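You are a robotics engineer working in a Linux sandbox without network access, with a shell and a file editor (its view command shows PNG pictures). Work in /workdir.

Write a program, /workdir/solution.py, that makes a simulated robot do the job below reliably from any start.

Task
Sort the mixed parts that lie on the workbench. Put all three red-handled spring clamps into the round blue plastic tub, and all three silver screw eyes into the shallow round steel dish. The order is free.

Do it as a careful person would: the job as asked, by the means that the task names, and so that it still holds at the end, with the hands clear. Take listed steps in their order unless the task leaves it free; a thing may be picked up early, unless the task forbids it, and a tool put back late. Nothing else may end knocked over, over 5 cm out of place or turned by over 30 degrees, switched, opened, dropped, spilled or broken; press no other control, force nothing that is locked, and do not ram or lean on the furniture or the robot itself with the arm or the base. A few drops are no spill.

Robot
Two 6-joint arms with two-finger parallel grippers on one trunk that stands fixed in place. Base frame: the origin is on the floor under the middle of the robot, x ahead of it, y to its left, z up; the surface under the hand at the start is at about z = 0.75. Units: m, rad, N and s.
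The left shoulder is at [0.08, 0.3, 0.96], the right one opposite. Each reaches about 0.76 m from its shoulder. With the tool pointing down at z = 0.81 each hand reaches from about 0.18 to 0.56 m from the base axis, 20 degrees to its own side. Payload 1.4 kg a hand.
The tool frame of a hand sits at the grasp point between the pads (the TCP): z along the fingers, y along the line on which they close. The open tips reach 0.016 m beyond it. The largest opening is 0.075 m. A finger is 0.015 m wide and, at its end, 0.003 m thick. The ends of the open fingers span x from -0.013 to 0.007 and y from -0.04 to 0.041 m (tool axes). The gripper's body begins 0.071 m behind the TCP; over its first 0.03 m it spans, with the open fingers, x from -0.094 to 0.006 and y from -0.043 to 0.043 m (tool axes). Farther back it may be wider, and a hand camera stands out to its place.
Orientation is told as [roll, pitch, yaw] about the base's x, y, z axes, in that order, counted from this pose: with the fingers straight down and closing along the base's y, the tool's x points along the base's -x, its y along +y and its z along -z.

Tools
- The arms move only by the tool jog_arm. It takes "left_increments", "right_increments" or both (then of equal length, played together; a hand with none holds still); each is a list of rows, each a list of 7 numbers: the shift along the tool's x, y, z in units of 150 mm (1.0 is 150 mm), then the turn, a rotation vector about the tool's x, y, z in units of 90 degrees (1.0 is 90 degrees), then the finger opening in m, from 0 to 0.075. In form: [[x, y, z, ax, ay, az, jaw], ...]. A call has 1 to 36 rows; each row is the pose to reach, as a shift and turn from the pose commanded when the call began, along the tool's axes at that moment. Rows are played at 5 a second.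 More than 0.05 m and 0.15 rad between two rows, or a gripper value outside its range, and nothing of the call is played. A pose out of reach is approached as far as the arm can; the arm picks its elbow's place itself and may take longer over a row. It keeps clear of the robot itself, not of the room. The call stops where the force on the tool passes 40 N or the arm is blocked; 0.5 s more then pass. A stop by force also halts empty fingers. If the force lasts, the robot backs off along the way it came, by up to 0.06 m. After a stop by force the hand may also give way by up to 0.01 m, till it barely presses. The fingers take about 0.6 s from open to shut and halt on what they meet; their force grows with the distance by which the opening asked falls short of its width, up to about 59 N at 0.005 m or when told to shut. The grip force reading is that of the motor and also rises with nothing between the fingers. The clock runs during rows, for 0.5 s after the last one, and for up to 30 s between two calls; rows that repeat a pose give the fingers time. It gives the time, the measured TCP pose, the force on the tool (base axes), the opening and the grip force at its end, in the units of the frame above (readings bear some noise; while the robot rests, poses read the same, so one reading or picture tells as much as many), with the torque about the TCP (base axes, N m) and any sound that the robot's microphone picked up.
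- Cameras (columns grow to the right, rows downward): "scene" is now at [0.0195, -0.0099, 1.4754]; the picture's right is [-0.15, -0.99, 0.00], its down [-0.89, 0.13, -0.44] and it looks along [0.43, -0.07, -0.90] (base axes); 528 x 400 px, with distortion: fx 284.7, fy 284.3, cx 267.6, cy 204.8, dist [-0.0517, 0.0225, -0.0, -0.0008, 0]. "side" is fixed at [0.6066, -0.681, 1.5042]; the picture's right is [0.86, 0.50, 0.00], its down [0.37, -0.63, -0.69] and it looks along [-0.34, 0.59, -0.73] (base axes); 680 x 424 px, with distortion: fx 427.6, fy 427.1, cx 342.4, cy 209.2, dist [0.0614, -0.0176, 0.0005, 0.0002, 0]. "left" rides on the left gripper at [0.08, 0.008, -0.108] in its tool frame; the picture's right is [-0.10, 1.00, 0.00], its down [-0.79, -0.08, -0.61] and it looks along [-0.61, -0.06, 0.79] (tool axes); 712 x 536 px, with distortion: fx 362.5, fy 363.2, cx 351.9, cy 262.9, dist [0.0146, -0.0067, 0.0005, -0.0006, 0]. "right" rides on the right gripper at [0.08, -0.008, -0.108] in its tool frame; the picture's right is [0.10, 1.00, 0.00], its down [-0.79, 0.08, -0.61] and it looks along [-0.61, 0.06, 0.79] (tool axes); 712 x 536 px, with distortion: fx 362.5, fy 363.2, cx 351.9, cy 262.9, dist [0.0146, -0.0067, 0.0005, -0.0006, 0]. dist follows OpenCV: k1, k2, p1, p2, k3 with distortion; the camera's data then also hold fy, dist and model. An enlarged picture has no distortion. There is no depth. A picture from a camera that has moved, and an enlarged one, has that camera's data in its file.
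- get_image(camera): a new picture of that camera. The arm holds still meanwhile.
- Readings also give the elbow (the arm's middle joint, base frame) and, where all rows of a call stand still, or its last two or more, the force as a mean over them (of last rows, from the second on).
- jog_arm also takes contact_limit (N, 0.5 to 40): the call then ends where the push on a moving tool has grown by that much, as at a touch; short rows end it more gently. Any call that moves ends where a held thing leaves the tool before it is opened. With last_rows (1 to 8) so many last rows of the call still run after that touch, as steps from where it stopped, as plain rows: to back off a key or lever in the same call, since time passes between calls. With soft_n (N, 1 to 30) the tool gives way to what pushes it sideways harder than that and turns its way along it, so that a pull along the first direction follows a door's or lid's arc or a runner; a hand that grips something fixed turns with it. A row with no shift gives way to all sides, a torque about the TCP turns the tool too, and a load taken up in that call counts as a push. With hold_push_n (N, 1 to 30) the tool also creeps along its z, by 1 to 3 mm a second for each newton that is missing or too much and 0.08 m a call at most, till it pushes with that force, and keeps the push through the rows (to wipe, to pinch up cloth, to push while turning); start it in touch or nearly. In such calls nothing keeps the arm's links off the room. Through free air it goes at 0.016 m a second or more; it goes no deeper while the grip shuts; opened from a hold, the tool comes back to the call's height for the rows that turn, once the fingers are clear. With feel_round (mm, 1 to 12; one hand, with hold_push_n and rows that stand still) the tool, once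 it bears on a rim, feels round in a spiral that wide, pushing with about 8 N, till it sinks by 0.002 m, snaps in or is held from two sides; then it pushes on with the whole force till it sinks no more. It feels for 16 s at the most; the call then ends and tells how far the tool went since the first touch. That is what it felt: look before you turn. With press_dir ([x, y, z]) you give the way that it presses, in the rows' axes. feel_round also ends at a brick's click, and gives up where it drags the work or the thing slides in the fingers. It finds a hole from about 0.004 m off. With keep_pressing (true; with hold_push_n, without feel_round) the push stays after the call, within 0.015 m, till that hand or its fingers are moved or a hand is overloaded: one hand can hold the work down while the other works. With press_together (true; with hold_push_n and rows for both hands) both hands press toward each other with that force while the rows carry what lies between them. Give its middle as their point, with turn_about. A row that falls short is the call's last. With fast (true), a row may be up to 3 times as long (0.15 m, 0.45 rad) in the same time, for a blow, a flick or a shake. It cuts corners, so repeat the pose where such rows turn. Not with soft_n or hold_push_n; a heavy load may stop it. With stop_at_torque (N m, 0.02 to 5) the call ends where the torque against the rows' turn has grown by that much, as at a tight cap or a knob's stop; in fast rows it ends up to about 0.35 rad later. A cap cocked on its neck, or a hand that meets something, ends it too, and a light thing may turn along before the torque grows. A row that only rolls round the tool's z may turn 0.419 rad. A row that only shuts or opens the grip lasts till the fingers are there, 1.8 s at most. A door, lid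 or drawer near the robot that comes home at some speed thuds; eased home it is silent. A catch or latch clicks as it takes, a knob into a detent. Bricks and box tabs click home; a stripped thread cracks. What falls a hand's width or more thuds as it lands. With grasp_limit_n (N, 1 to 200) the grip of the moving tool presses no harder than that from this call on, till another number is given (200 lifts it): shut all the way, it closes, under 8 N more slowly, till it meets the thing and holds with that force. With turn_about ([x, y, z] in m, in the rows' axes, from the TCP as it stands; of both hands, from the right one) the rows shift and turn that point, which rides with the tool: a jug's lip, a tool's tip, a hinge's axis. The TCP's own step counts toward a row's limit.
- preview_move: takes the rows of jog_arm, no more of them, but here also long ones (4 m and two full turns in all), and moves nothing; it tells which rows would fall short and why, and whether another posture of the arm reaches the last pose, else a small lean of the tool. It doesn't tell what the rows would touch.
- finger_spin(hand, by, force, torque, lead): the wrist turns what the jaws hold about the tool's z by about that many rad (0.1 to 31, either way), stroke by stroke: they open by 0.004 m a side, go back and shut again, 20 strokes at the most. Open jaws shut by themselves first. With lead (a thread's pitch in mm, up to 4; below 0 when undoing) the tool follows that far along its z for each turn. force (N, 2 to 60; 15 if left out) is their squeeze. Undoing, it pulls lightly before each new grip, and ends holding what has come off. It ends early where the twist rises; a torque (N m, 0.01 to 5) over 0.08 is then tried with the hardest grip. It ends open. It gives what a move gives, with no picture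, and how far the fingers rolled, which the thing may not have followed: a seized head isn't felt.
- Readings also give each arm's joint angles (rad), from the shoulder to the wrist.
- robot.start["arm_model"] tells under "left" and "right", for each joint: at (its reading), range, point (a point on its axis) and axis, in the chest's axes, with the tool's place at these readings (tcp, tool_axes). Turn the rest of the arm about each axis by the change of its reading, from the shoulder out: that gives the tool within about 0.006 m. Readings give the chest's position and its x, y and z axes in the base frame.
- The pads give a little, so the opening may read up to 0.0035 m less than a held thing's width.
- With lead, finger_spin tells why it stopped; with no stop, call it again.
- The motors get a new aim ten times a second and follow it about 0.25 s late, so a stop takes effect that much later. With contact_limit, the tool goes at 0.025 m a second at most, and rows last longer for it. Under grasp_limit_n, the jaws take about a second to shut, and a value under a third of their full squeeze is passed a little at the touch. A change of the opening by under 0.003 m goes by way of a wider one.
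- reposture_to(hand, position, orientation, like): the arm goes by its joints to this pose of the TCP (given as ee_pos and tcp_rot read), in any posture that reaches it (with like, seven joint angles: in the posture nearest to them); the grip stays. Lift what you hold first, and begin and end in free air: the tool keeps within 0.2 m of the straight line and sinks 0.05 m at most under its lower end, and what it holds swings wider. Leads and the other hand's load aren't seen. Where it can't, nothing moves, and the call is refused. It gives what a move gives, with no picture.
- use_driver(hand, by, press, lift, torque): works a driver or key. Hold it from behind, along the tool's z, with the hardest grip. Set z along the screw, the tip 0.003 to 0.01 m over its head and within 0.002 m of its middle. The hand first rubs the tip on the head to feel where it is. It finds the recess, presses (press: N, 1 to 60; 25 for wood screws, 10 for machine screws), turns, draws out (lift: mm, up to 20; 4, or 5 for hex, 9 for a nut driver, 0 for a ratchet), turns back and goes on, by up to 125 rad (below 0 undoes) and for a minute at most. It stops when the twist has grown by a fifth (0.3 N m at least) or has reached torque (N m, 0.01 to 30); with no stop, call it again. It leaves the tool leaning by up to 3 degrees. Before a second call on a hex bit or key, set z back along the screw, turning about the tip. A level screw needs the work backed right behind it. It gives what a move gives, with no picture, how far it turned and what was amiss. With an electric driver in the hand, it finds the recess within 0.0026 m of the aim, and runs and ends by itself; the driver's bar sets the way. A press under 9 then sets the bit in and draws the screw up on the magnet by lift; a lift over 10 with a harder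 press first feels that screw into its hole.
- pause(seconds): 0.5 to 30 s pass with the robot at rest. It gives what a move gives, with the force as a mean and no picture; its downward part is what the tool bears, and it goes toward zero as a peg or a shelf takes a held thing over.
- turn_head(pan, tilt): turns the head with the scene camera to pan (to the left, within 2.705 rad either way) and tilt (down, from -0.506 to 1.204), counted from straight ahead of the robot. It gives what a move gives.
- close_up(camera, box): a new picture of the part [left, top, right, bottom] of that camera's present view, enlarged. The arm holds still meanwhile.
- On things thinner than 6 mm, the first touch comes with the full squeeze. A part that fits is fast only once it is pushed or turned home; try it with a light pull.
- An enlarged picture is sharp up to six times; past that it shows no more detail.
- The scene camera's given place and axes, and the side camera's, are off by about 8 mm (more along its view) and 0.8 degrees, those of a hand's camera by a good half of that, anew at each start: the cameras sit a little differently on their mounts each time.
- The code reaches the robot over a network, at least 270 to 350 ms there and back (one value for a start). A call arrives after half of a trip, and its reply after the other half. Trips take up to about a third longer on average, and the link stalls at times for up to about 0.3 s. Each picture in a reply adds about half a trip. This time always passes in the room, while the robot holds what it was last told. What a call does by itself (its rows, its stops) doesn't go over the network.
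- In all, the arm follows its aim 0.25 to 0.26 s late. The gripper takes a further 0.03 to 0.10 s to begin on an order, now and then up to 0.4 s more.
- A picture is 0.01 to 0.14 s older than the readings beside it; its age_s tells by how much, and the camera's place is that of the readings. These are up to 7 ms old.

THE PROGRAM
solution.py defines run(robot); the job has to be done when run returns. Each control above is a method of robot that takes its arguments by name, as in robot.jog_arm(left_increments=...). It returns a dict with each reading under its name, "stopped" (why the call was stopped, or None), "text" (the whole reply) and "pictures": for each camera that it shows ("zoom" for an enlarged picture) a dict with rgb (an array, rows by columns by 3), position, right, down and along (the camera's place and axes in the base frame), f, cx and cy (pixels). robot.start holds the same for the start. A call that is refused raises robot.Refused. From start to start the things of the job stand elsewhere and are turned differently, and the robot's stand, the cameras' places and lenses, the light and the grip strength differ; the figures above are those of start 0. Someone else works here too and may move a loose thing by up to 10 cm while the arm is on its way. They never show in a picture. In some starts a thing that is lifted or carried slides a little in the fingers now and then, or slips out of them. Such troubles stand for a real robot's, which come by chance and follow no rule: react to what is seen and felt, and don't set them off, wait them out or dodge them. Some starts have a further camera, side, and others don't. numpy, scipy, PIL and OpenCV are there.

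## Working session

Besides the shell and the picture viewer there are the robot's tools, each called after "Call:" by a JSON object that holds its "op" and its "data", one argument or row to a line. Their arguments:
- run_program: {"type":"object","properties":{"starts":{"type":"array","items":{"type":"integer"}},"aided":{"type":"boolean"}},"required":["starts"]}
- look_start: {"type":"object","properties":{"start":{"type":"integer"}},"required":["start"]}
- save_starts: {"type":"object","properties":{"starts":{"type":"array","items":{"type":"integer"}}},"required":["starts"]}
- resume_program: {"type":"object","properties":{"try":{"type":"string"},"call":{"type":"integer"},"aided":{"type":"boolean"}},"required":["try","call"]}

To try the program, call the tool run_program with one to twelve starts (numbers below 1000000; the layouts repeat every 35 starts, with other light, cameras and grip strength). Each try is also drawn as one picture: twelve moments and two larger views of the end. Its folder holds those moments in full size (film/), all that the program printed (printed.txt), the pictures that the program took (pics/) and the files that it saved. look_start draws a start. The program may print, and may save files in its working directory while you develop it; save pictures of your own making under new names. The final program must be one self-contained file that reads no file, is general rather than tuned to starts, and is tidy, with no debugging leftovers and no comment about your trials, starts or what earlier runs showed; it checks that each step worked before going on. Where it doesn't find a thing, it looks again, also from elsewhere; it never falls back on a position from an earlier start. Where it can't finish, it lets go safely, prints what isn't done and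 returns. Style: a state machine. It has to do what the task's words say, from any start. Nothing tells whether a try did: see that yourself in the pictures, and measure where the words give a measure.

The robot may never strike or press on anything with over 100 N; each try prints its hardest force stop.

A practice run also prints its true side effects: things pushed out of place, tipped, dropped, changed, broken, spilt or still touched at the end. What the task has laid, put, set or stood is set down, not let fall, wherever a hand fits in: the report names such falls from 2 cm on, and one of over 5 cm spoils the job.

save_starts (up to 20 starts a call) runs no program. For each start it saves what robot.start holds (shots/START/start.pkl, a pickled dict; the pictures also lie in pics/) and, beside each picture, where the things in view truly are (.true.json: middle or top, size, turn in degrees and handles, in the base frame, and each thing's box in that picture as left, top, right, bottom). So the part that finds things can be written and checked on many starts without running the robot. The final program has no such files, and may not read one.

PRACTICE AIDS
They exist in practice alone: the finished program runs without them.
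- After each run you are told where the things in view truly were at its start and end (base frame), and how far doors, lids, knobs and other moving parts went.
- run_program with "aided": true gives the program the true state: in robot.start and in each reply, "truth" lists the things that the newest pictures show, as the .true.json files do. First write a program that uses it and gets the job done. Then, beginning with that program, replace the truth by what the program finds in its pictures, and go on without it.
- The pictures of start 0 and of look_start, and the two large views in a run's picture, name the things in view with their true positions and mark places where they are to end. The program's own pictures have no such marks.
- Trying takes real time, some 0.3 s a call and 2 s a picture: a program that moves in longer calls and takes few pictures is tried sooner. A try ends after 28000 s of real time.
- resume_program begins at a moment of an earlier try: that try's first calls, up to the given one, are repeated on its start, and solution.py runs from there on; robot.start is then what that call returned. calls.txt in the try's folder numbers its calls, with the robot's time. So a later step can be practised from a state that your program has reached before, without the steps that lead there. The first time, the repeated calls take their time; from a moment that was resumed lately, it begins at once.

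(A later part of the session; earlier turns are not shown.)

Call:
{"op": "run_program", "data": {
  "starts": [70,71,72,75,76,77,80,82,84,86,87,89]
}}

```text
start 70: the program ran to its end; ended at 365 s after 203 calls; force stops 0; side effects: none; picture: runs/017_start70/film.png
truly, at the start (base frame, m): spring clamp middle [0.28, -0.255, 0.756], turned 153.0 degrees; nut tub middle [0.436, -0.138, 0.792], turned -163.0 degrees; spring clamp middle [0.441, -0.399, 0.756], turned 165.0 degrees; spring clamp middle [0.341, -0.312, 0.756], turned 102.0 degrees; screw eye middle [0.427, 0.283, 0.753], turned 48.0 degrees; steel parts dish middle [0.44, 0.113, 0.771], turned -71.0 degrees; screw eye middle [0.317, -0.042, 0.753], turned 82.0 degrees; screw eye middle [0.284, 0.212, 0.753], turned -74.0 degrees; clamp lever middle [0.286, -0.24, 0.756], turned to -0.0 degrees (shut 0.0, open 27.0); clamp lever middle [0.356, -0.307, 0.756], turned to -0.0 degrees (shut 0.0, open 27.0); clamp tray middle [0.562, 0.36, 0.766], turned -90.0 degrees; clamp lever middle [0.445, -0.384, 0.756], turned to -0.0 degrees (shut 0.0, open 27.0); eye tray middle [0.562, 0.515, 0.766], turned -90.0 degrees
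truly, at the end (base frame, m): spring clamp middle [0.452, -0.136, 0.76], turned -153.0 degrees; nut tub middle [0.439, -0.137, 0.792], turned -164.0 degrees; spring clamp middle [0.456, -0.139, 0.782], turned -158.0 degrees; spring clamp middle [0.454, -0.144, 0.771], turned -159.0 degrees; screw eye middle [0.445, 0.11, 0.77], turned -28.0 degrees; steel parts dish middle [0.44, 0.113, 0.771], turned -71.0 degrees; screw eye middle [0.422, 0.102, 0.767], turned 152.0 degrees; screw eye middle [0.453, 0.125, 0.767], turned -23.0 degrees
truly, parts that move: clamp lever turns from 0 (shut) to 27 (open) degrees: -0 at the start, -0 to -0 on the way, -0 at the end; clamp lever turns from 0 (shut) to 27 (open) degrees: -0 at the start, -0 to -0 on the way, -0 at the end; clamp lever turns from 0 (shut) to 27 (open) degrees: -0 at the start, -0 to -0 on the way, -0 at the end; capture button slides from 0 (shut) to 2 (open) mm: -0 at the start, -0 to -0 on the way, -0 at the end; clamp lever turns from 0 (shut) to 27 (open) degrees: 27 at the start, 27 to 27 on the way, 27 at the end; clamp lever turns from 0 (shut) to 27 (open) degrees: 27 at the start, 27 to 27 on the way, 27 at the end; clamp lever turns from 0 (shut) to 27 (open) degrees: 27 at the start, 27 to 27 on the way, 27 at the end; clamp lever turns from 0 (shut) to 27 (open) degrees: 27 at the start, 27 to 27 on the way, 27 at the end
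spring clamp 1 is in the tub
screw eye 1 is in the dish
screw eye 2 is in the dish
spring clamp 2 is in the tub
screw eye 3 is in the dish
spring clamp 3 is in the tub
Done: the spring clamps are in the tub
Done: the screw eyes are in the dish

start 71: the program ran to its end; ended at 364 s after 211 calls; force stops 0; side effects: none; picture: runs/017_start71/film.png
truly, at the start (base frame, m): spring clamp middle [0.466, -0.099, 0.756], turned 94.0 degrees; nut tub middle [0.559, -0.155, 0.792], turned -107.0 degrees; spring clamp middle [0.571, -0.396, 0.756], turned 51.0 degrees; spring clamp middle [0.514, -0.312, 0.756], turned 153.0 degrees; screw eye middle [0.465, 0.305, 0.753], turned -85.0 degrees; steel parts dish middle [0.543, 0.086, 0.771], turned -10.0 degrees; screw eye middle [0.379, 0.026, 0.753], turned 9.0 degrees; screw eye middle [0.553, 0.225, 0.753], turned 7.0 degrees; clamp lever middle [0.481, -0.097, 0.756], turned to -0.0 degrees (shut 0.0, open 27.0); clamp lever middle [0.52, -0.297, 0.756], turned to -0.0 degrees (shut 0.0, open 27.0); clamp lever middle [0.584, -0.406, 0.756], turned to -0.0 degrees (shut 0.0, open 27.0)
truly, at the end (base frame, m): spring clamp middle [0.56, -0.142, 0.772], turned 31.0 degrees; nut tub middle [0.564, -0.149, 0.792], turned -104.0 degrees; spring clamp middle [0.566, -0.138, 0.784], turned 14.0 degrees; spring clamp middle [0.571, -0.158, 0.76], turned -166.0 degrees; screw eye middle [0.542, 0.06, 0.767], turned -28.0 degrees; steel parts dish middle [0.543, 0.086, 0.771], turned -10.0 degrees; screw eye middle [0.556, 0.095, 0.767], turned -26.0 degrees; screw eye middle [0.547, 0.076, 0.772], turned -30.0 degrees
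truly, parts that move: clamp lever turns from 0 (shut) to 27 (open) degrees: -0 at the start, -0 to -0 on the way, -0 at the end; clamp lever turns from 0 (shut) to 27 (open) degrees: -0 at the start, -0 to -0 on the way, -0 at the end; clamp lever turns from 0 (shut) to 27 (open) degrees: -0 at the start, -0 to -0 on the way, -0 at the end; clamp lever turns from 0 (shut) to 27 (open) degrees: -0 at the start, -0 to -0 on the way, -0 at the end; capture button slides from 0 (shut) to 2 (open) mm: -0 at the start, -0 to -0 on the way, -0 at the end; clamp lever turns from 0 (shut) to 27 (open) degrees: 27 at the start, 27 to 27 on the way, 27 at the end; clamp lever turns from 0 (shut) to 27 (open) degrees: 27 at the start, 27 to 27 on the way, 27 at the end; clamp lever turns from 0 (shut) to 27 (open) degrees: 27 at the start, 27 to 27 on the way, 27 at the end
screw eye 1 is in the dish
screw eye 2 is in the dish
spring clamp 1 is in the tub
screw eye 3 is in the dish
spring clamp 2 is in the tub
spring clamp 3 is in the tub
Done: the spring clamps are in the tub
Done: the screw eyes are in the dish

start 72: the program ran to its end; ended at 449 s after 245 calls; force stops 0; side effects: none; picture: runs/017_start72/film.png
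truly, at the start (base frame, m): spring clamp middle [0.427, -0.182, 0.756], turned 106.0 degrees; nut tub middle [0.557, -0.179, 0.792], turned 163.0 degrees; spring clamp middle [0.551, -0.434, 0.756], turned -14.0 degrees; spring clamp middle [0.379, -0.198, 0.756], turned 87.0 degrees; screw eye middle [0.498, 0.2, 0.753], turned -39.0 degrees; steel parts dish middle [0.532, 0.006, 0.771], turned 87.0 degrees; screw eye middle [0.364, -0.038, 0.753], turned 76.0 degrees; screw eye middle [0.431, 0.325, 0.753], turned 167.0 degrees; clamp lever middle [0.395, -0.198, 0.756], turned to -0.0 degrees (shut 0.0, open 27.0); clamp lever middle [0.442, -0.177, 0.756], turned to -0.0 degrees (shut 0.0, open 27.0); clamp lever middle [0.548, -0.449, 0.756], turned to -0.0 degrees (shut 0.0, open 27.0)
truly, at the end (base frame, m): spring clamp middle [0.572, -0.189, 0.772], turned -172.0 degrees; nut tub middle [0.558, -0.182, 0.792], turned 161.0 degrees; spring clamp middle [0.565, -0.168, 0.784], turned 12.0 degrees; spring clamp middle [0.56, -0.172, 0.76], turned 7.0 degrees; screw eye middle [0.531, 0.004, 0.774], turned -30.0 degrees; steel parts dish middle [0.532, 0.006, 0.771], turned 87.0 degrees; screw eye middle [0.538, 0.028, 0.767], turned 35.0 degrees; screw eye middle [0.535, -0.016, 0.767], turned 153.0 degrees
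truly, parts that move: clamp lever turns from 0 (shut) to 27 (open) degrees: -0 at the start, -0 to -0 on the way, -0 at the end; clamp lever turns from 0 (shut) to 27 (open) degrees: -0 at the start, -0 to -0 on the way, -0 at the end; clamp lever turns from 0 (shut) to 27 (open) degrees: -0 at the start, -0 to -0 on the way, -0 at the end; clamp lever turns from 0 (shut) to 27 (open) degrees: 27 at the start, 27 to 27 on the way, 27 at the end; clamp lever turns from 0 (shut) to 27 (open) degrees: 27 at the start, 27 to 27 on the way, 27 at the end; clamp lever turns from 0 (shut) to 27 (open) degrees: 27 at the start, 27 to 27 on the way, 27 at the end; clamp lever turns from 0 (shut) to 27 (open) degrees: 27 at the start, 27 to 27 on the way, 27 at the end; clamp lever turns from 0 (shut) to 27 (open) degrees: 27 at the start, 27 to 27 on the way, 27 at the end
screw eye 1 is in the dish
spring clamp 1 is in the tub
spring clamp 2 is in the tub
screw eye 2 is in the dish
screw eye 3 is in the dish
spring clamp 3 is in the tub
Done: the spring clamps are in the tub
Done: the screw eyes are in the dish

start 75: the program ran to its end; ended at 353 s after 201 calls; force stops 0; side effects: none; picture: runs/017_start75/film.png
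truly, at the start (base frame, m): spring clamp middle [0.314, -0.294, 0.756], turned 137.0 degrees; nut tub middle [0.418, -0.241, 0.792], turned -11.0 degrees; spring clamp middle [0.451, -0.467, 0.756], turned -66.0 degrees; spring clamp middle [0.376, -0.383, 0.756], turned -161.0 degrees; screw eye middle [0.449, 0.141, 0.753], turned 118.0 degrees; steel parts dish middle [0.445, -0.002, 0.771], turned -4.0 degrees; screw eye middle [0.29, -0.095, 0.753], turned 18.0 degrees; screw eye middle [0.334, 0.279, 0.753], turned 23.0 degrees; clamp lever middle [0.324, -0.282, 0.756], turned to -0.0 degrees (shut 0.0, open 27.0); clamp lever middle [0.37, -0.368, 0.756], turned to -0.0 degrees (shut 0.0, open 27.0); clamp tray middle [0.562, 0.31, 0.766], turned -90.0 degrees; clamp lever middle [0.437, -0.474, 0.756], turned to -0.0 degrees (shut 0.0, open 27.0); eye tray middle [0.562, 0.465, 0.766], turned -90.0 degrees
truly, at the end (base frame, m): spring clamp middle [0.433, -0.246, 0.784], turned -174.0 degrees; nut tub middle [0.419, -0.241, 0.792], turned -10.0 degrees; spring clamp middle [0.42, -0.229, 0.772], turned 10.0 degrees; spring clamp middle [0.43, -0.249, 0.76], turned -175.0 degrees; screw eye middle [0.453, -0.003, 0.771], turned 144.0 degrees; steel parts dish middle [0.445, -0.002, 0.771], turned -4.0 degrees; screw eye middle [0.439, 0.014, 0.767], turned 40.0 degrees; screw eye middle [0.442, -0.023, 0.771], turned -39.0 degrees
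truly, parts that move: clamp lever turns from 0 (shut) to 27 (open) degrees: -0 at the start, -0 to -0 on the way, -0 at the end; clamp lever turns from 0 (shut) to 27 (open) degrees: -0 at the start, -0 to -0 on the way, -0 at the end; clamp lever turns from 0 (shut) to 27 (open) degrees: -0 at the start, -0 to -0 on the way, -0 at the end; capture button slides from 0 (shut) to 2 (open) mm: -0 at the start, -0 to -0 on the way, -0 at the end; clamp lever turns from 0 (shut) to 27 (open) degrees: 27 at the start, 27 to 27 on the way, 27 at the end; clamp lever turns from 0 (shut) to 27 (open) degrees: 27 at the start, 27 to 27 on the way, 27 at the end; clamp lever turns from 0 (shut) to 27 (open) degrees: 27 at the start, 27 to 27 on the way, 27 at the end; clamp lever turns from 0 (shut) to 27 (open) degrees: 27 at the start, 27 to 27 on the way, 27 at the end
screw eye 1 is in the dish
screw eye 2 is in the dish
spring clamp 1 is in the tub
screw eye 3 is in the dish
spring clamp 2 is in the tub
spring clamp 3 is in the tub
Done: the spring clamps are in the tub
Done: the screw eyes are in the dish

start 76: the program ran to its end; ended at 365 s after 207 calls; force stops 0; side effects: none; picture: runs/017_start76/film.png
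truly, at the start (base frame, m): spring clamp middle [0.329, -0.343, 0.756], turned 85.0 degrees; nut tub middle [0.385, -0.185, 0.792], turned 155.0 degrees; spring clamp middle [0.543, -0.453, 0.756], turned 136.0 degrees; spring clamp middle [0.402, -0.34, 0.756], turned -92.0 degrees; screw eye middle [0.439, 0.297, 0.753], turned -12.0 degrees; steel parts dish middle [0.497, 0.031, 0.771], turned -85.0 degrees; screw eye middle [0.33, 0.025, 0.753], turned -104.0 degrees; screw eye middle [0.49, 0.177, 0.753], turned -122.0 degrees; clamp lever middle [0.345, -0.344, 0.756], turned to -0.0 degrees (shut 0.0, open 27.0); clamp lever middle [0.386, -0.34, 0.756], turned to -0.0 degrees (shut 0.0, open 27.0); clamp lever middle [0.554, -0.441, 0.756], turned to -0.0 degrees (shut 0.0, open 27.0)
truly, at the end (base frame, m): spring clamp middle [0.41, -0.181, 0.76], turned -160.0 degrees; nut tub middle [0.396, -0.178, 0.792], turned 156.0 degrees; spring clamp middle [0.413, -0.181, 0.783], turned -160.0 degrees; spring clamp middle [0.391, -0.165, 0.772], turned 30.0 degrees; screw eye middle [0.486, 0.009, 0.769], turned -29.0 degrees; steel parts dish middle [0.497, 0.031, 0.771], turned -85.0 degrees; screw eye middle [0.49, 0.05, 0.767], turned -139.0 degrees; screw eye middle [0.5, 0.031, 0.771], turned 147.0 degrees
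truly, parts that move: clamp lever turns from 0 (shut) to 27 (open) degrees: -0 at the start, -0 to -0 on the way, -0 at the end; clamp lever turns from 0 (shut) to 27 (open) degrees: -0 at the start, -0 to -0 on the way, -0 at the end; clamp lever turns from 0 (shut) to 27 (open) degrees: -0 at the start, -0 to -0 on the way, -0 at the end; capture button slides from 0 (shut) to 2 (open) mm: -0 at the start, -0 to -0 on the way, -0 at the end; clamp lever turns from 0 (shut) to 27 (open) degrees: 27 at the start, 27 to 27 on the way, 27 at the end; clamp lever turns from 0 (shut) to 27 (open) degrees: 27 at the start, 27 to 27 on the way, 27 at the end; clamp lever turns from 0 (shut) to 27 (open) degrees: 27 at the start, 27 to 27 on the way, 27 at the end; clamp lever turns from 0 (shut) to 27 (open) degrees: 27 at the start, 27 to 27 on the way, 27 at the end
screw eye 1 is in the dish
spring clamp 1 is in the tub
spring clamp 2 is in the tub
screw eye 2 is in the dish
screw eye 3 is in the dish
spring clamp 3 is in the tub
Done: the spring clamps are in the tub
Done: the screw eyes are in the dish

start 77: the program ran to its end; ended at 342 s after 195 calls; force stops 0; side effects: none; picture: runs/017_start77/film.png
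truly, at the start (base frame, m): spring clamp middle [0.295, -0.164, 0.756], turned -88.0 degrees; nut tub middle [0.416, -0.122, 0.792], turned 110.0 degrees; spring clamp middle [0.422, -0.271, 0.756], turned -10.0 degrees; spring clamp middle [0.442, -0.341, 0.756], turned 132.0 degrees; screw eye middle [0.284, 0.195, 0.753], turned -145.0 degrees; steel parts dish middle [0.43, 0.05, 0.771], turned -90.0 degrees; screw eye middle [0.268, -0.011, 0.753], turned 94.0 degrees; screw eye middle [0.321, 0.327, 0.753], turned -76.0 degrees; clamp lever middle [0.279, -0.165, 0.756], turned to -0.0 degrees (shut 0.0, open 27.0); clamp lever middle [0.42, -0.286, 0.756], turned to -0.0 degrees (shut 0.0, open 27.0); clamp lever middle [0.454, -0.33, 0.756], turned to -0.0 degrees (shut 0.0, open 27.0); clamp tray middle [0.562, 0.36, 0.766], turned -90.0 degrees; eye tray middle [0.562, 0.515, 0.766], turned -90.0 degrees
truly, at the end (base frame, m): spring clamp middle [0.427, -0.127, 0.76], turned -151.0 degrees; nut tub middle [0.419, -0.119, 0.792], turned 112.0 degrees; spring clamp middle [0.404, -0.109, 0.756], turned 43.0 degrees; spring clamp middle [0.435, -0.12, 0.769], turned -150.0 degrees; screw eye middle [0.423, 0.026, 0.767], turned 140.0 degrees; steel parts dish middle [0.43, 0.05, 0.771], turned -90.0 degrees; screw eye middle [0.441, 0.074, 0.767], turned 151.0 degrees; screw eye middle [0.425, 0.051, 0.767], turned -39.0 degrees
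truly, parts that move: clamp lever turns from 0 (shut) to 27 (open) degrees: -0 at the start, -0 to -0 on the way, -0 at the end; clamp lever turns from 0 (shut) to 27 (open) degrees: -0 at the start, -0 to -0 on the way, -0 at the end; clamp lever turns from 0 (shut) to 27 (open) degrees: -0 at the start, -0 to -0 on the way, -0 at the end; capture button slides from 0 (shut) to 2 (open) mm: -0 at the start, -0 to -0 on the way, -0 at the end; clamp lever turns from 0 (shut) to 27 (open) degrees: 27 at the start, 27 to 27 on the way, 27 at the end; clamp lever turns from 0 (shut) to 27 (open) degrees: 27 at the start, 27 to 27 on the way, 27 at the end; clamp lever turns from 0 (shut) to 27 (open) degrees: 27 at the start, 27 to 27 on the way, 27 at the end; clamp lever turns from 0 (shut) to 27 (open) degrees: 27 at the start, 27 to 27 on the way, 27 at the end
screw eye 1 is in the dish
screw eye 2 is in the dish
spring clamp 1 is in the tub
screw eye 3 is in the dish
spring clamp 2 is in the tub
spring clamp 3 is in the tub
Done: the spring clamps are in the tub
Done: the screw eyes are in the dish

start 80: the program ran to its end; ended at 440 s after 240 calls; force stops 0; side effects: none; picture: runs/017_start80/film.png
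truly, at the start (base frame, m): spring clamp middle [0.365, -0.229, 0.756], turned -32.0 degrees; nut tub middle [0.487, -0.067, 0.792], turned -38.0 degrees; spring clamp middle [0.574, -0.216, 0.756], turned -162.0 degrees; spring clamp middle [0.464, -0.202, 0.756], turned -174.0 degrees; screw eye middle [0.492, 0.222, 0.753], turned -155.0 degrees; steel parts dish middle [0.53, 0.1, 0.771], turned -90.0 degrees; screw eye middle [0.405, 0.202, 0.753], turned -81.0 degrees; screw eye middle [0.421, 0.324, 0.753], turned 144.0 degrees; clamp lever middle [0.357, -0.243, 0.756], turned to -0.0 degrees (shut 0.0, open 27.0); clamp lever middle [0.461, -0.187, 0.756], turned to -0.0 degrees (shut 0.0, open 27.0); clamp lever middle [0.569, -0.201, 0.756], turned to -0.0 degrees (shut 0.0, open 27.0)
truly, at the end (base frame, m): spring clamp middle [0.482, -0.052, 0.76], turned 25.0 degrees; nut tub middle [0.482, -0.056, 0.792], turned -38.0 degrees; spring clamp middle [0.497, -0.054, 0.785], turned -150.0 degrees; spring clamp middle [0.499, -0.056, 0.773], turned -150.0 degrees; screw eye middle [0.529, 0.093, 0.769], turned 155.0 degrees; steel parts dish middle [0.53, 0.1, 0.771], turned -90.0 degrees; screw eye middle [0.539, 0.109, 0.767], turned -25.0 degrees; screw eye middle [0.525, 0.076, 0.767], turned 149.0 degrees
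truly, parts that move: clamp lever turns from 0 (shut) to 27 (open) degrees: -0 at the start, -0 to -0 on the way, -0 at the end; clamp lever turns from 0 (shut) to 27 (open) degrees: -0 at the start, -0 to -0 on the way, -0 at the end; clamp lever turns from 0 (shut) to 27 (open) degrees: -0 at the start, -0 to -0 on the way, -0 at the end; clamp lever turns from 0 (shut) to 27 (open) degrees: 27 at the start, 27 to 27 on the way, 27 at the end; clamp lever turns from 0 (shut) to 27 (open) degrees: 27 at the start, 27 to 27 on the way, 27 at the end; clamp lever turns from 0 (shut) to 27 (open) degrees: 27 at the start, 27 to 27 on the way, 27 at the end; clamp lever turns from 0 (shut) to 27 (open) degrees: 27 at the start, 27 to 27 on the way, 27 at the end; clamp lever turns from 0 (shut) to 27 (open) degrees: 27 at the start, 27 to 27 on the way, 27 at the end
screw eye 1 is in the dish
spring clamp 1 is in the tub
screw eye 2 is in the dish
spring clamp 2 is in the tub
screw eye 3 is in the dish
spring clamp 3 is in the tub
Done: the spring clamps are in the tub
Done: the screw eyes are in the dish

start 82: the program ran to its end; ended at 354 s after 203 calls; force stops 0; side effects: none; picture: runs/017_start82/film.png
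truly, at the start (base frame, m): spring clamp middle [0.327, -0.161, 0.756], turned -143.0 degrees; nut tub middle [0.501, -0.27, 0.792], turned -118.0 degrees; spring clamp middle [0.543, -0.422, 0.756], turned 127.0 degrees; spring clamp middle [0.432, -0.427, 0.756], turned 102.0 degrees; screw eye middle [0.426, 0.148, 0.753], turned 27.0 degrees; steel parts dish middle [0.494, 0.0, 0.771], turned 172.0 degrees; screw eye middle [0.338, 0.125, 0.753], turned 92.0 degrees; screw eye middle [0.362, 0.254, 0.753], turned 103.0 degrees; clamp lever middle [0.316, -0.149, 0.756], turned to -0.0 degrees (shut 0.0, open 27.0); clamp lever middle [0.447, -0.423, 0.756], turned to -0.0 degrees (shut 0.0, open 27.0); clamp tray middle [0.612, 0.31, 0.766], turned -90.0 degrees; eye tray middle [0.612, 0.465, 0.766], turned -90.0 degrees; clamp lever middle [0.555, -0.411, 0.756], turned to -0.0 degrees (shut 0.0, open 27.0)
truly, at the end (base frame, m): spring clamp middle [0.516, -0.278, 0.76], turned -174.0 degrees; nut tub middle [0.509, -0.27, 0.792], turned -114.0 degrees; spring clamp middle [0.524, -0.277, 0.783], turned -173.0 degrees; spring clamp middle [0.523, -0.276, 0.771], turned -174.0 degrees; screw eye middle [0.488, 0.002, 0.767], turned -33.0 degrees; steel parts dish middle [0.494, 0.0, 0.771], turned 172.0 degrees; screw eye middle [0.505, 0.02, 0.767], turned 152.0 degrees; screw eye middle [0.479, -0.021, 0.767], turned 143.0 degrees
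truly, parts that move: clamp lever turns from 0 (shut) to 27 (open) degrees: -0 at the start, -0 to -0 on the way, -0 at the end; clamp lever turns from 0 (shut) to 27 (open) degrees: -0 at the start, -0 to -0 on the way, -0 at the end; clamp lever turns from 0 (shut) to 27 (open) degrees: -0 at the start, -0 to -0 on the way, -0 at the end; clamp lever turns from 0 (shut) to 27 (open) degrees: -0 at the start, -0 to -0 on the way, -0 at the end; clamp lever turns from 0 (shut) to 27 (open) degrees: 27 at the start, 27 to 27 on the way, 27 at the end; clamp lever turns from 0 (shut) to 27 (open) degrees: 27 at the start, 27 to 27 on the way, 27 at the end; clamp lever turns from 0 (shut) to 27 (open) degrees: 27 at the start, 27 to 27 on the way, 27 at the end; clamp lever turns from 0 (shut) to 27 (open) degrees: 27 at the start, 27 to 27 on the way, 27 at the end
spring clamp 1 is in the tub
screw eye 1 is in the dish
screw eye 2 is in the dish
screw eye 3 is in the dish
spring clamp 2 is in the tub
spring clamp 3 is in the tub
Done: the spring clamps are in the tub
Done: the screw eyes are in the dish

start 84: the program ran to its end; ended at 344 s after 199 calls; force stops 0; side effects: none; picture: runs/017_start84/film.png
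truly, at the start (base frame, m): spring clamp middle [0.42, -0.007, 0.756], turned -157.0 degrees; nut tub middle [0.448, -0.148, 0.792], turned 98.0 degrees; spring clamp middle [0.395, -0.306, 0.756], turned -66.0 degrees; spring clamp middle [0.441, -0.242, 0.756], turned 20.0 degrees; screw eye middle [0.405, 0.325, 0.753], turned 163.0 degrees; steel parts dish middle [0.43, 0.1, 0.771], turned -90.0 degrees; screw eye middle [0.278, 0.018, 0.753], turned -174.0 degrees; screw eye middle [0.347, 0.243, 0.753], turned 148.0 degrees; clamp lever middle [0.413, 0.008, 0.756], turned to -0.0 degrees (shut 0.0, open 27.0); clamp lever middle [0.381, -0.313, 0.756], turned to -0.0 degrees (shut 0.0, open 27.0); clamp lever middle [0.448, -0.257, 0.756], turned to -0.0 degrees (shut 0.0, open 27.0)
truly, at the end (base frame, m): spring clamp middle [0.446, -0.148, 0.784], turned -141.0 degrees; nut tub middle [0.456, -0.144, 0.792], turned 97.0 degrees; spring clamp middle [0.451, -0.137, 0.76], turned 14.0 degrees; spring clamp middle [0.451, -0.136, 0.772], turned 32.0 degrees; screw eye middle [0.434, 0.099, 0.772], turned 157.0 degrees; steel parts dish middle [0.43, 0.1, 0.771], turned -90.0 degrees; screw eye middle [0.442, 0.116, 0.767], turned 160.0 degrees; screw eye middle [0.42, 0.086, 0.767], turned 154.0 degrees
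truly, parts that move: clamp lever turns from 0 (shut) to 27 (open) degrees: -0 at the start, -0 to -0 on the way, -0 at the end; clamp lever turns from 0 (shut) to 27 (open) degrees: -0 at the start, -0 to -0 on the way, -0 at the end; clamp lever turns from 0 (shut) to 27 (open) degrees: -0 at the start, -0 to -0 on the way, -0 at the end; capture button slides from 0 (shut) to 2 (open) mm: -0 at the start, -0 to -0 on the way, -0 at the end; clamp lever turns from 0 (shut) to 27 (open) degrees: -0 at the start, -0 to -0 on the way, -0 at the end; clamp lever turns from 0 (shut) to 27 (open) degrees: 24.6 at the start, 24.6 to 24.6 on the way, 24.6 at the end; clamp lever turns from 0 (shut) to 27 (open) degrees: 25.1 at the start, 25.1 to 25.1 on the way, 25.1 at the end; clamp lever turns from 0 (shut) to 27 (open) degrees: 25.5 at the start, 25.5 to 25.5 on the way, 25.5 at the end
screw eye 1 is in the dish
screw eye 2 is in the dish
spring clamp 1 is in the tub
screw eye 3 is in the dish
spring clamp 2 is in the tub
spring clamp 3 is in the tub
Done: the spring clamps are in the tub
Done: the screw eyes are in the dish

start 86: the program ran to its end; ended at 356 s after 203 calls; force stops 0; side effects: none; picture: runs/017_start86/film.png
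truly, at the start (base frame, m): spring clamp middle [0.268, -0.175, 0.756], turned 105.0 degrees; nut tub middle [0.463, -0.222, 0.792], turned -173.0 degrees; spring clamp middle [0.334, -0.303, 0.756], turned -179.0 degrees; spring clamp middle [0.306, -0.384, 0.756], turned -65.0 degrees; screw eye middle [0.463, 0.139, 0.753], turned -36.0 degrees; steel parts dish middle [0.434, -0.022, 0.771], turned 12.0 degrees; screw eye middle [0.278, 0.037, 0.753], turned -73.0 degrees; screw eye middle [0.282, 0.179, 0.753], turned 81.0 degrees; clamp lever middle [0.283, -0.17, 0.756], turned to -0.0 degrees (shut 0.0, open 27.0); clamp lever middle [0.333, -0.288, 0.756], turned to -0.0 degrees (shut 0.0, open 27.0); clamp lever middle [0.292, -0.391, 0.756], turned to -0.0 degrees (shut 0.0, open 27.0); clamp tray middle [0.562, 0.31, 0.766], turned -90.0 degrees; eye tray middle [0.562, 0.465, 0.766], turned -90.0 degrees
truly, at the end (base frame, m): spring clamp middle [0.465, -0.214, 0.76], turned 4.0 degrees; nut tub middle [0.464, -0.221, 0.792], turned -174.0 degrees; spring clamp middle [0.475, -0.241, 0.756], turned -156.0 degrees; spring clamp middle [0.459, -0.209, 0.772], turned 12.0 degrees; screw eye middle [0.432, -0.024, 0.775], turned -39.0 degrees; steel parts dish middle [0.434, -0.022, 0.771], turned 12.0 degrees; screw eye middle [0.447, -0.011, 0.767], turned -36.0 degrees; screw eye middle [0.451, -0.031, 0.772], turned 35.0 degrees
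truly, parts that move: clamp lever turns from 0 (shut) to 27 (open) degrees: -0 at the start, -0 to -0 on the way, -0 at the end; clamp lever turns from 0 (shut) to 27 (open) degrees: -0 at the start, -0 to -0 on the way, -0 at the end; clamp lever turns from 0 (shut) to 27 (open) degrees: -0 at the start, -0 to -0 on the way, -0 at the end; clamp lever turns from 0 (shut) to 27 (open) degrees: 27 at the start, 27 to 27 on the way, 27 at the end; clamp lever turns from 0 (shut) to 27 (open) degrees: 27 at the start, 27 to 27 on the way, 27 at the end; clamp lever turns from 0 (shut) to 27 (open) degrees: 27 at the start, 27 to 27 on the way, 27 at the end; clamp lever turns from 0 (shut) to 27 (open) degrees: 27 at the start, 27 to 27 on the way, 27 at the end; clamp lever turns from 0 (shut) to 27 (open) degrees: 27 at the start, 27 to 27 on the way, 27 at the end
spring clamp 1 is in the tub
screw eye 1 is in the dish
screw eye 2 is in the dish
spring clamp 2 is in the tub
screw eye 3 is in the dish
spring clamp 3 is in the tub
Done: the spring clamps are in the tub
Done: the screw eyes are in the dish

start 87: the program ran to its end; ended at 354 s after 197 calls; force stops 0; side effects: none; picture: runs/017_start87/film.png
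truly, at the start (base frame, m): spring clamp middle [0.394, -0.262, 0.756], turned -79.0 degrees; nut tub middle [0.373, -0.11, 0.792], turned 6.0 degrees; spring clamp middle [0.49, -0.353, 0.756], turned 24.0 degrees; spring clamp middle [0.321, -0.223, 0.756], turned -172.0 degrees; screw eye middle [0.351, 0.198, 0.753], turned 176.0 degrees; steel parts dish middle [0.43, 0.05, 0.771], turned -90.0 degrees; screw eye middle [0.274, 0.038, 0.753], turned -65.0 degrees; screw eye middle [0.343, 0.28, 0.753], turned -154.0 degrees; clamp lever middle [0.318, -0.208, 0.756], turned to -0.0 degrees (shut 0.0, open 27.0); clamp lever middle [0.379, -0.266, 0.756], turned to -0.0 degrees (shut 0.0, open 27.0); clamp lever middle [0.497, -0.367, 0.756], turned to -0.0 degrees (shut 0.0, open 27.0)
truly, at the end (base frame, m): spring clamp middle [0.371, -0.098, 0.76], turned 32.0 degrees; nut tub middle [0.377, -0.104, 0.792], turned 12.0 degrees; spring clamp middle [0.371, -0.096, 0.772], turned 34.0 degrees; spring clamp middle [0.406, -0.09, 0.78], turned 44.0 degrees; screw eye middle [0.431, 0.05, 0.772], turned 144.0 degrees; steel parts dish middle [0.43, 0.05, 0.771], turned -90.0 degrees; screw eye middle [0.443, 0.062, 0.767], turned -32.0 degrees; screw eye middle [0.415, 0.037, 0.767], turned 143.0 degrees
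truly, parts that move: clamp lever turns from 0 (shut) to 27 (open) degrees: -0 at the start, -0 to -0 on the way, -0 at the end; clamp lever turns from 0 (shut) to 27 (open) degrees: -0 at the start, -0 to -0 on the way, -0 at the end; clamp lever turns from 0 (shut) to 27 (open) degrees: -0 at the start, -0 to -0 on the way, -0 at the end; capture button slides from 0 (shut) to 2 (open) mm: -0 at the start, -0 to -0 on the way, -0 at the end; clamp lever turns from 0 (shut) to 27 (open) degrees: -0 at the start, -0 to -0 on the way, -0 at the end; clamp lever turns from 0 (shut) to 27 (open) degrees: 26.7 at the start, 26.7 to 26.7 on the way, 26.7 at the end; clamp lever turns from 0 (shut) to 27 (open) degrees: 26.8 at the start, 26.8 to 26.8 on the way, 26.8 at the end; clamp lever turns from 0 (shut) to 27 (open) degrees: 26.9 at the start, 26.9 to 26.9 on the way, 26.9 at the end
screw eye 1 is in the dish
screw eye 2 is in the dish
screw eye 3 is in the dish
spring clamp 1 is in the tub
spring clamp 2 is in the tub
spring clamp 3 is in the tub
Done: the spring clamps are in the tub
Done: the screw eyes are in the dish

start 89: the program ran to its end; ended at 368 s after 209 calls; force stops 0; side effects: none; picture: runs/017_start89/film.png
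truly, at the start (base frame, m): spring clamp middle [0.402, -0.063, 0.756], turned 25.0 degrees; nut tub middle [0.524, -0.142, 0.792], turned 123.0 degrees; spring clamp middle [0.474, -0.426, 0.756], turned 81.0 degrees; spring clamp middle [0.401, -0.246, 0.756], turned 109.0 degrees; screw eye middle [0.517, 0.2, 0.753], turned 12.0 degrees; steel parts dish middle [0.53, 0.05, 0.771], turned -90.0 degrees; screw eye middle [0.403, 0.025, 0.753], turned 133.0 degrees; screw eye middle [0.402, 0.17, 0.753], turned -159.0 degrees; clamp lever middle [0.416, -0.24, 0.756], turned to -0.0 degrees (shut 0.0, open 27.0); clamp lever middle [0.409, -0.077, 0.756], turned to -0.0 degrees (shut 0.0, open 27.0); clamp lever middle [0.49, -0.428, 0.756], turned to -0.0 degrees (shut 0.0, open 27.0); clamp tray middle [0.662, 0.36, 0.766], turned -90.0 degrees
truly, at the end (base frame, m): spring clamp middle [0.528, -0.131, 0.76], turned 13.0 degrees; nut tub middle [0.524, -0.141, 0.792], turned 123.0 degrees; spring clamp middle [0.539, -0.143, 0.784], turned -164.0 degrees; spring clamp middle [0.539, -0.146, 0.772], turned -169.0 degrees; screw eye middle [0.528, 0.047, 0.767], turned -27.0 degrees; steel parts dish middle [0.53, 0.05, 0.771], turned -90.0 degrees; screw eye middle [0.528, 0.026, 0.767], turned 153.0 degrees; screw eye middle [0.546, 0.059, 0.767], turned 153.0 degrees
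truly, parts that move: clamp lever turns from 0 (shut) to 27 (open) degrees: -0 at the start, -0 to -0 on the way, -0 at the end; clamp lever turns from 0 (shut) to 27 (open) degrees: -0 at the start, -0 to -0 on the way, -0 at the end; clamp lever turns from 0 (shut) to 27 (open) degrees: -0 at the start, -0 to -0 on the way, -0 at the end; clamp lever turns from 0 (shut) to 27 (open) degrees: -0 at the start, -0 to -0 on the way, -0 at the end; clamp lever turns from 0 (shut) to 27 (open) degrees: 27 at the start, 27 to 27 on the way, 27 at the end; clamp lever turns from 0 (shut) to 27 (open) degrees: 27 at the start, 27 to 27 on the way, 27 at the end; clamp lever turns from 0 (shut) to 27 (open) degrees: 27 at the start, 27 to 27 on the way, 27 at the end; clamp lever turns from 0 (shut) to 27 (open) degrees: 27 at the start, 27 to 27 on the way, 27 at the end
screw eye 1 is in the dish
screw eye 2 is in the dish
spring clamp 1 is in the tub
spring clamp 2 is in the tub
screw eye 3 is in the dish
spring clamp 3 is in the tub
Done: the spring clamps are in the tub
Done: the screw eyes are in the dish
```

```bash
cd /workdir; ls; wc -l solution.py src/*; diff solution.py runs/017_start70/solution.py && echo same
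```

```text
dev
pics
runs
shots
solution.py
src
start0
  1463 solution.py
   168 src/10_head.py
   276 src/20_vision.py
    66 src/30_mount.py
   253 src/40_arm.py
   139 src/50_scene.py
   180 src/60_plan.py
   381 src/70_states.py
  2926 total
same
```

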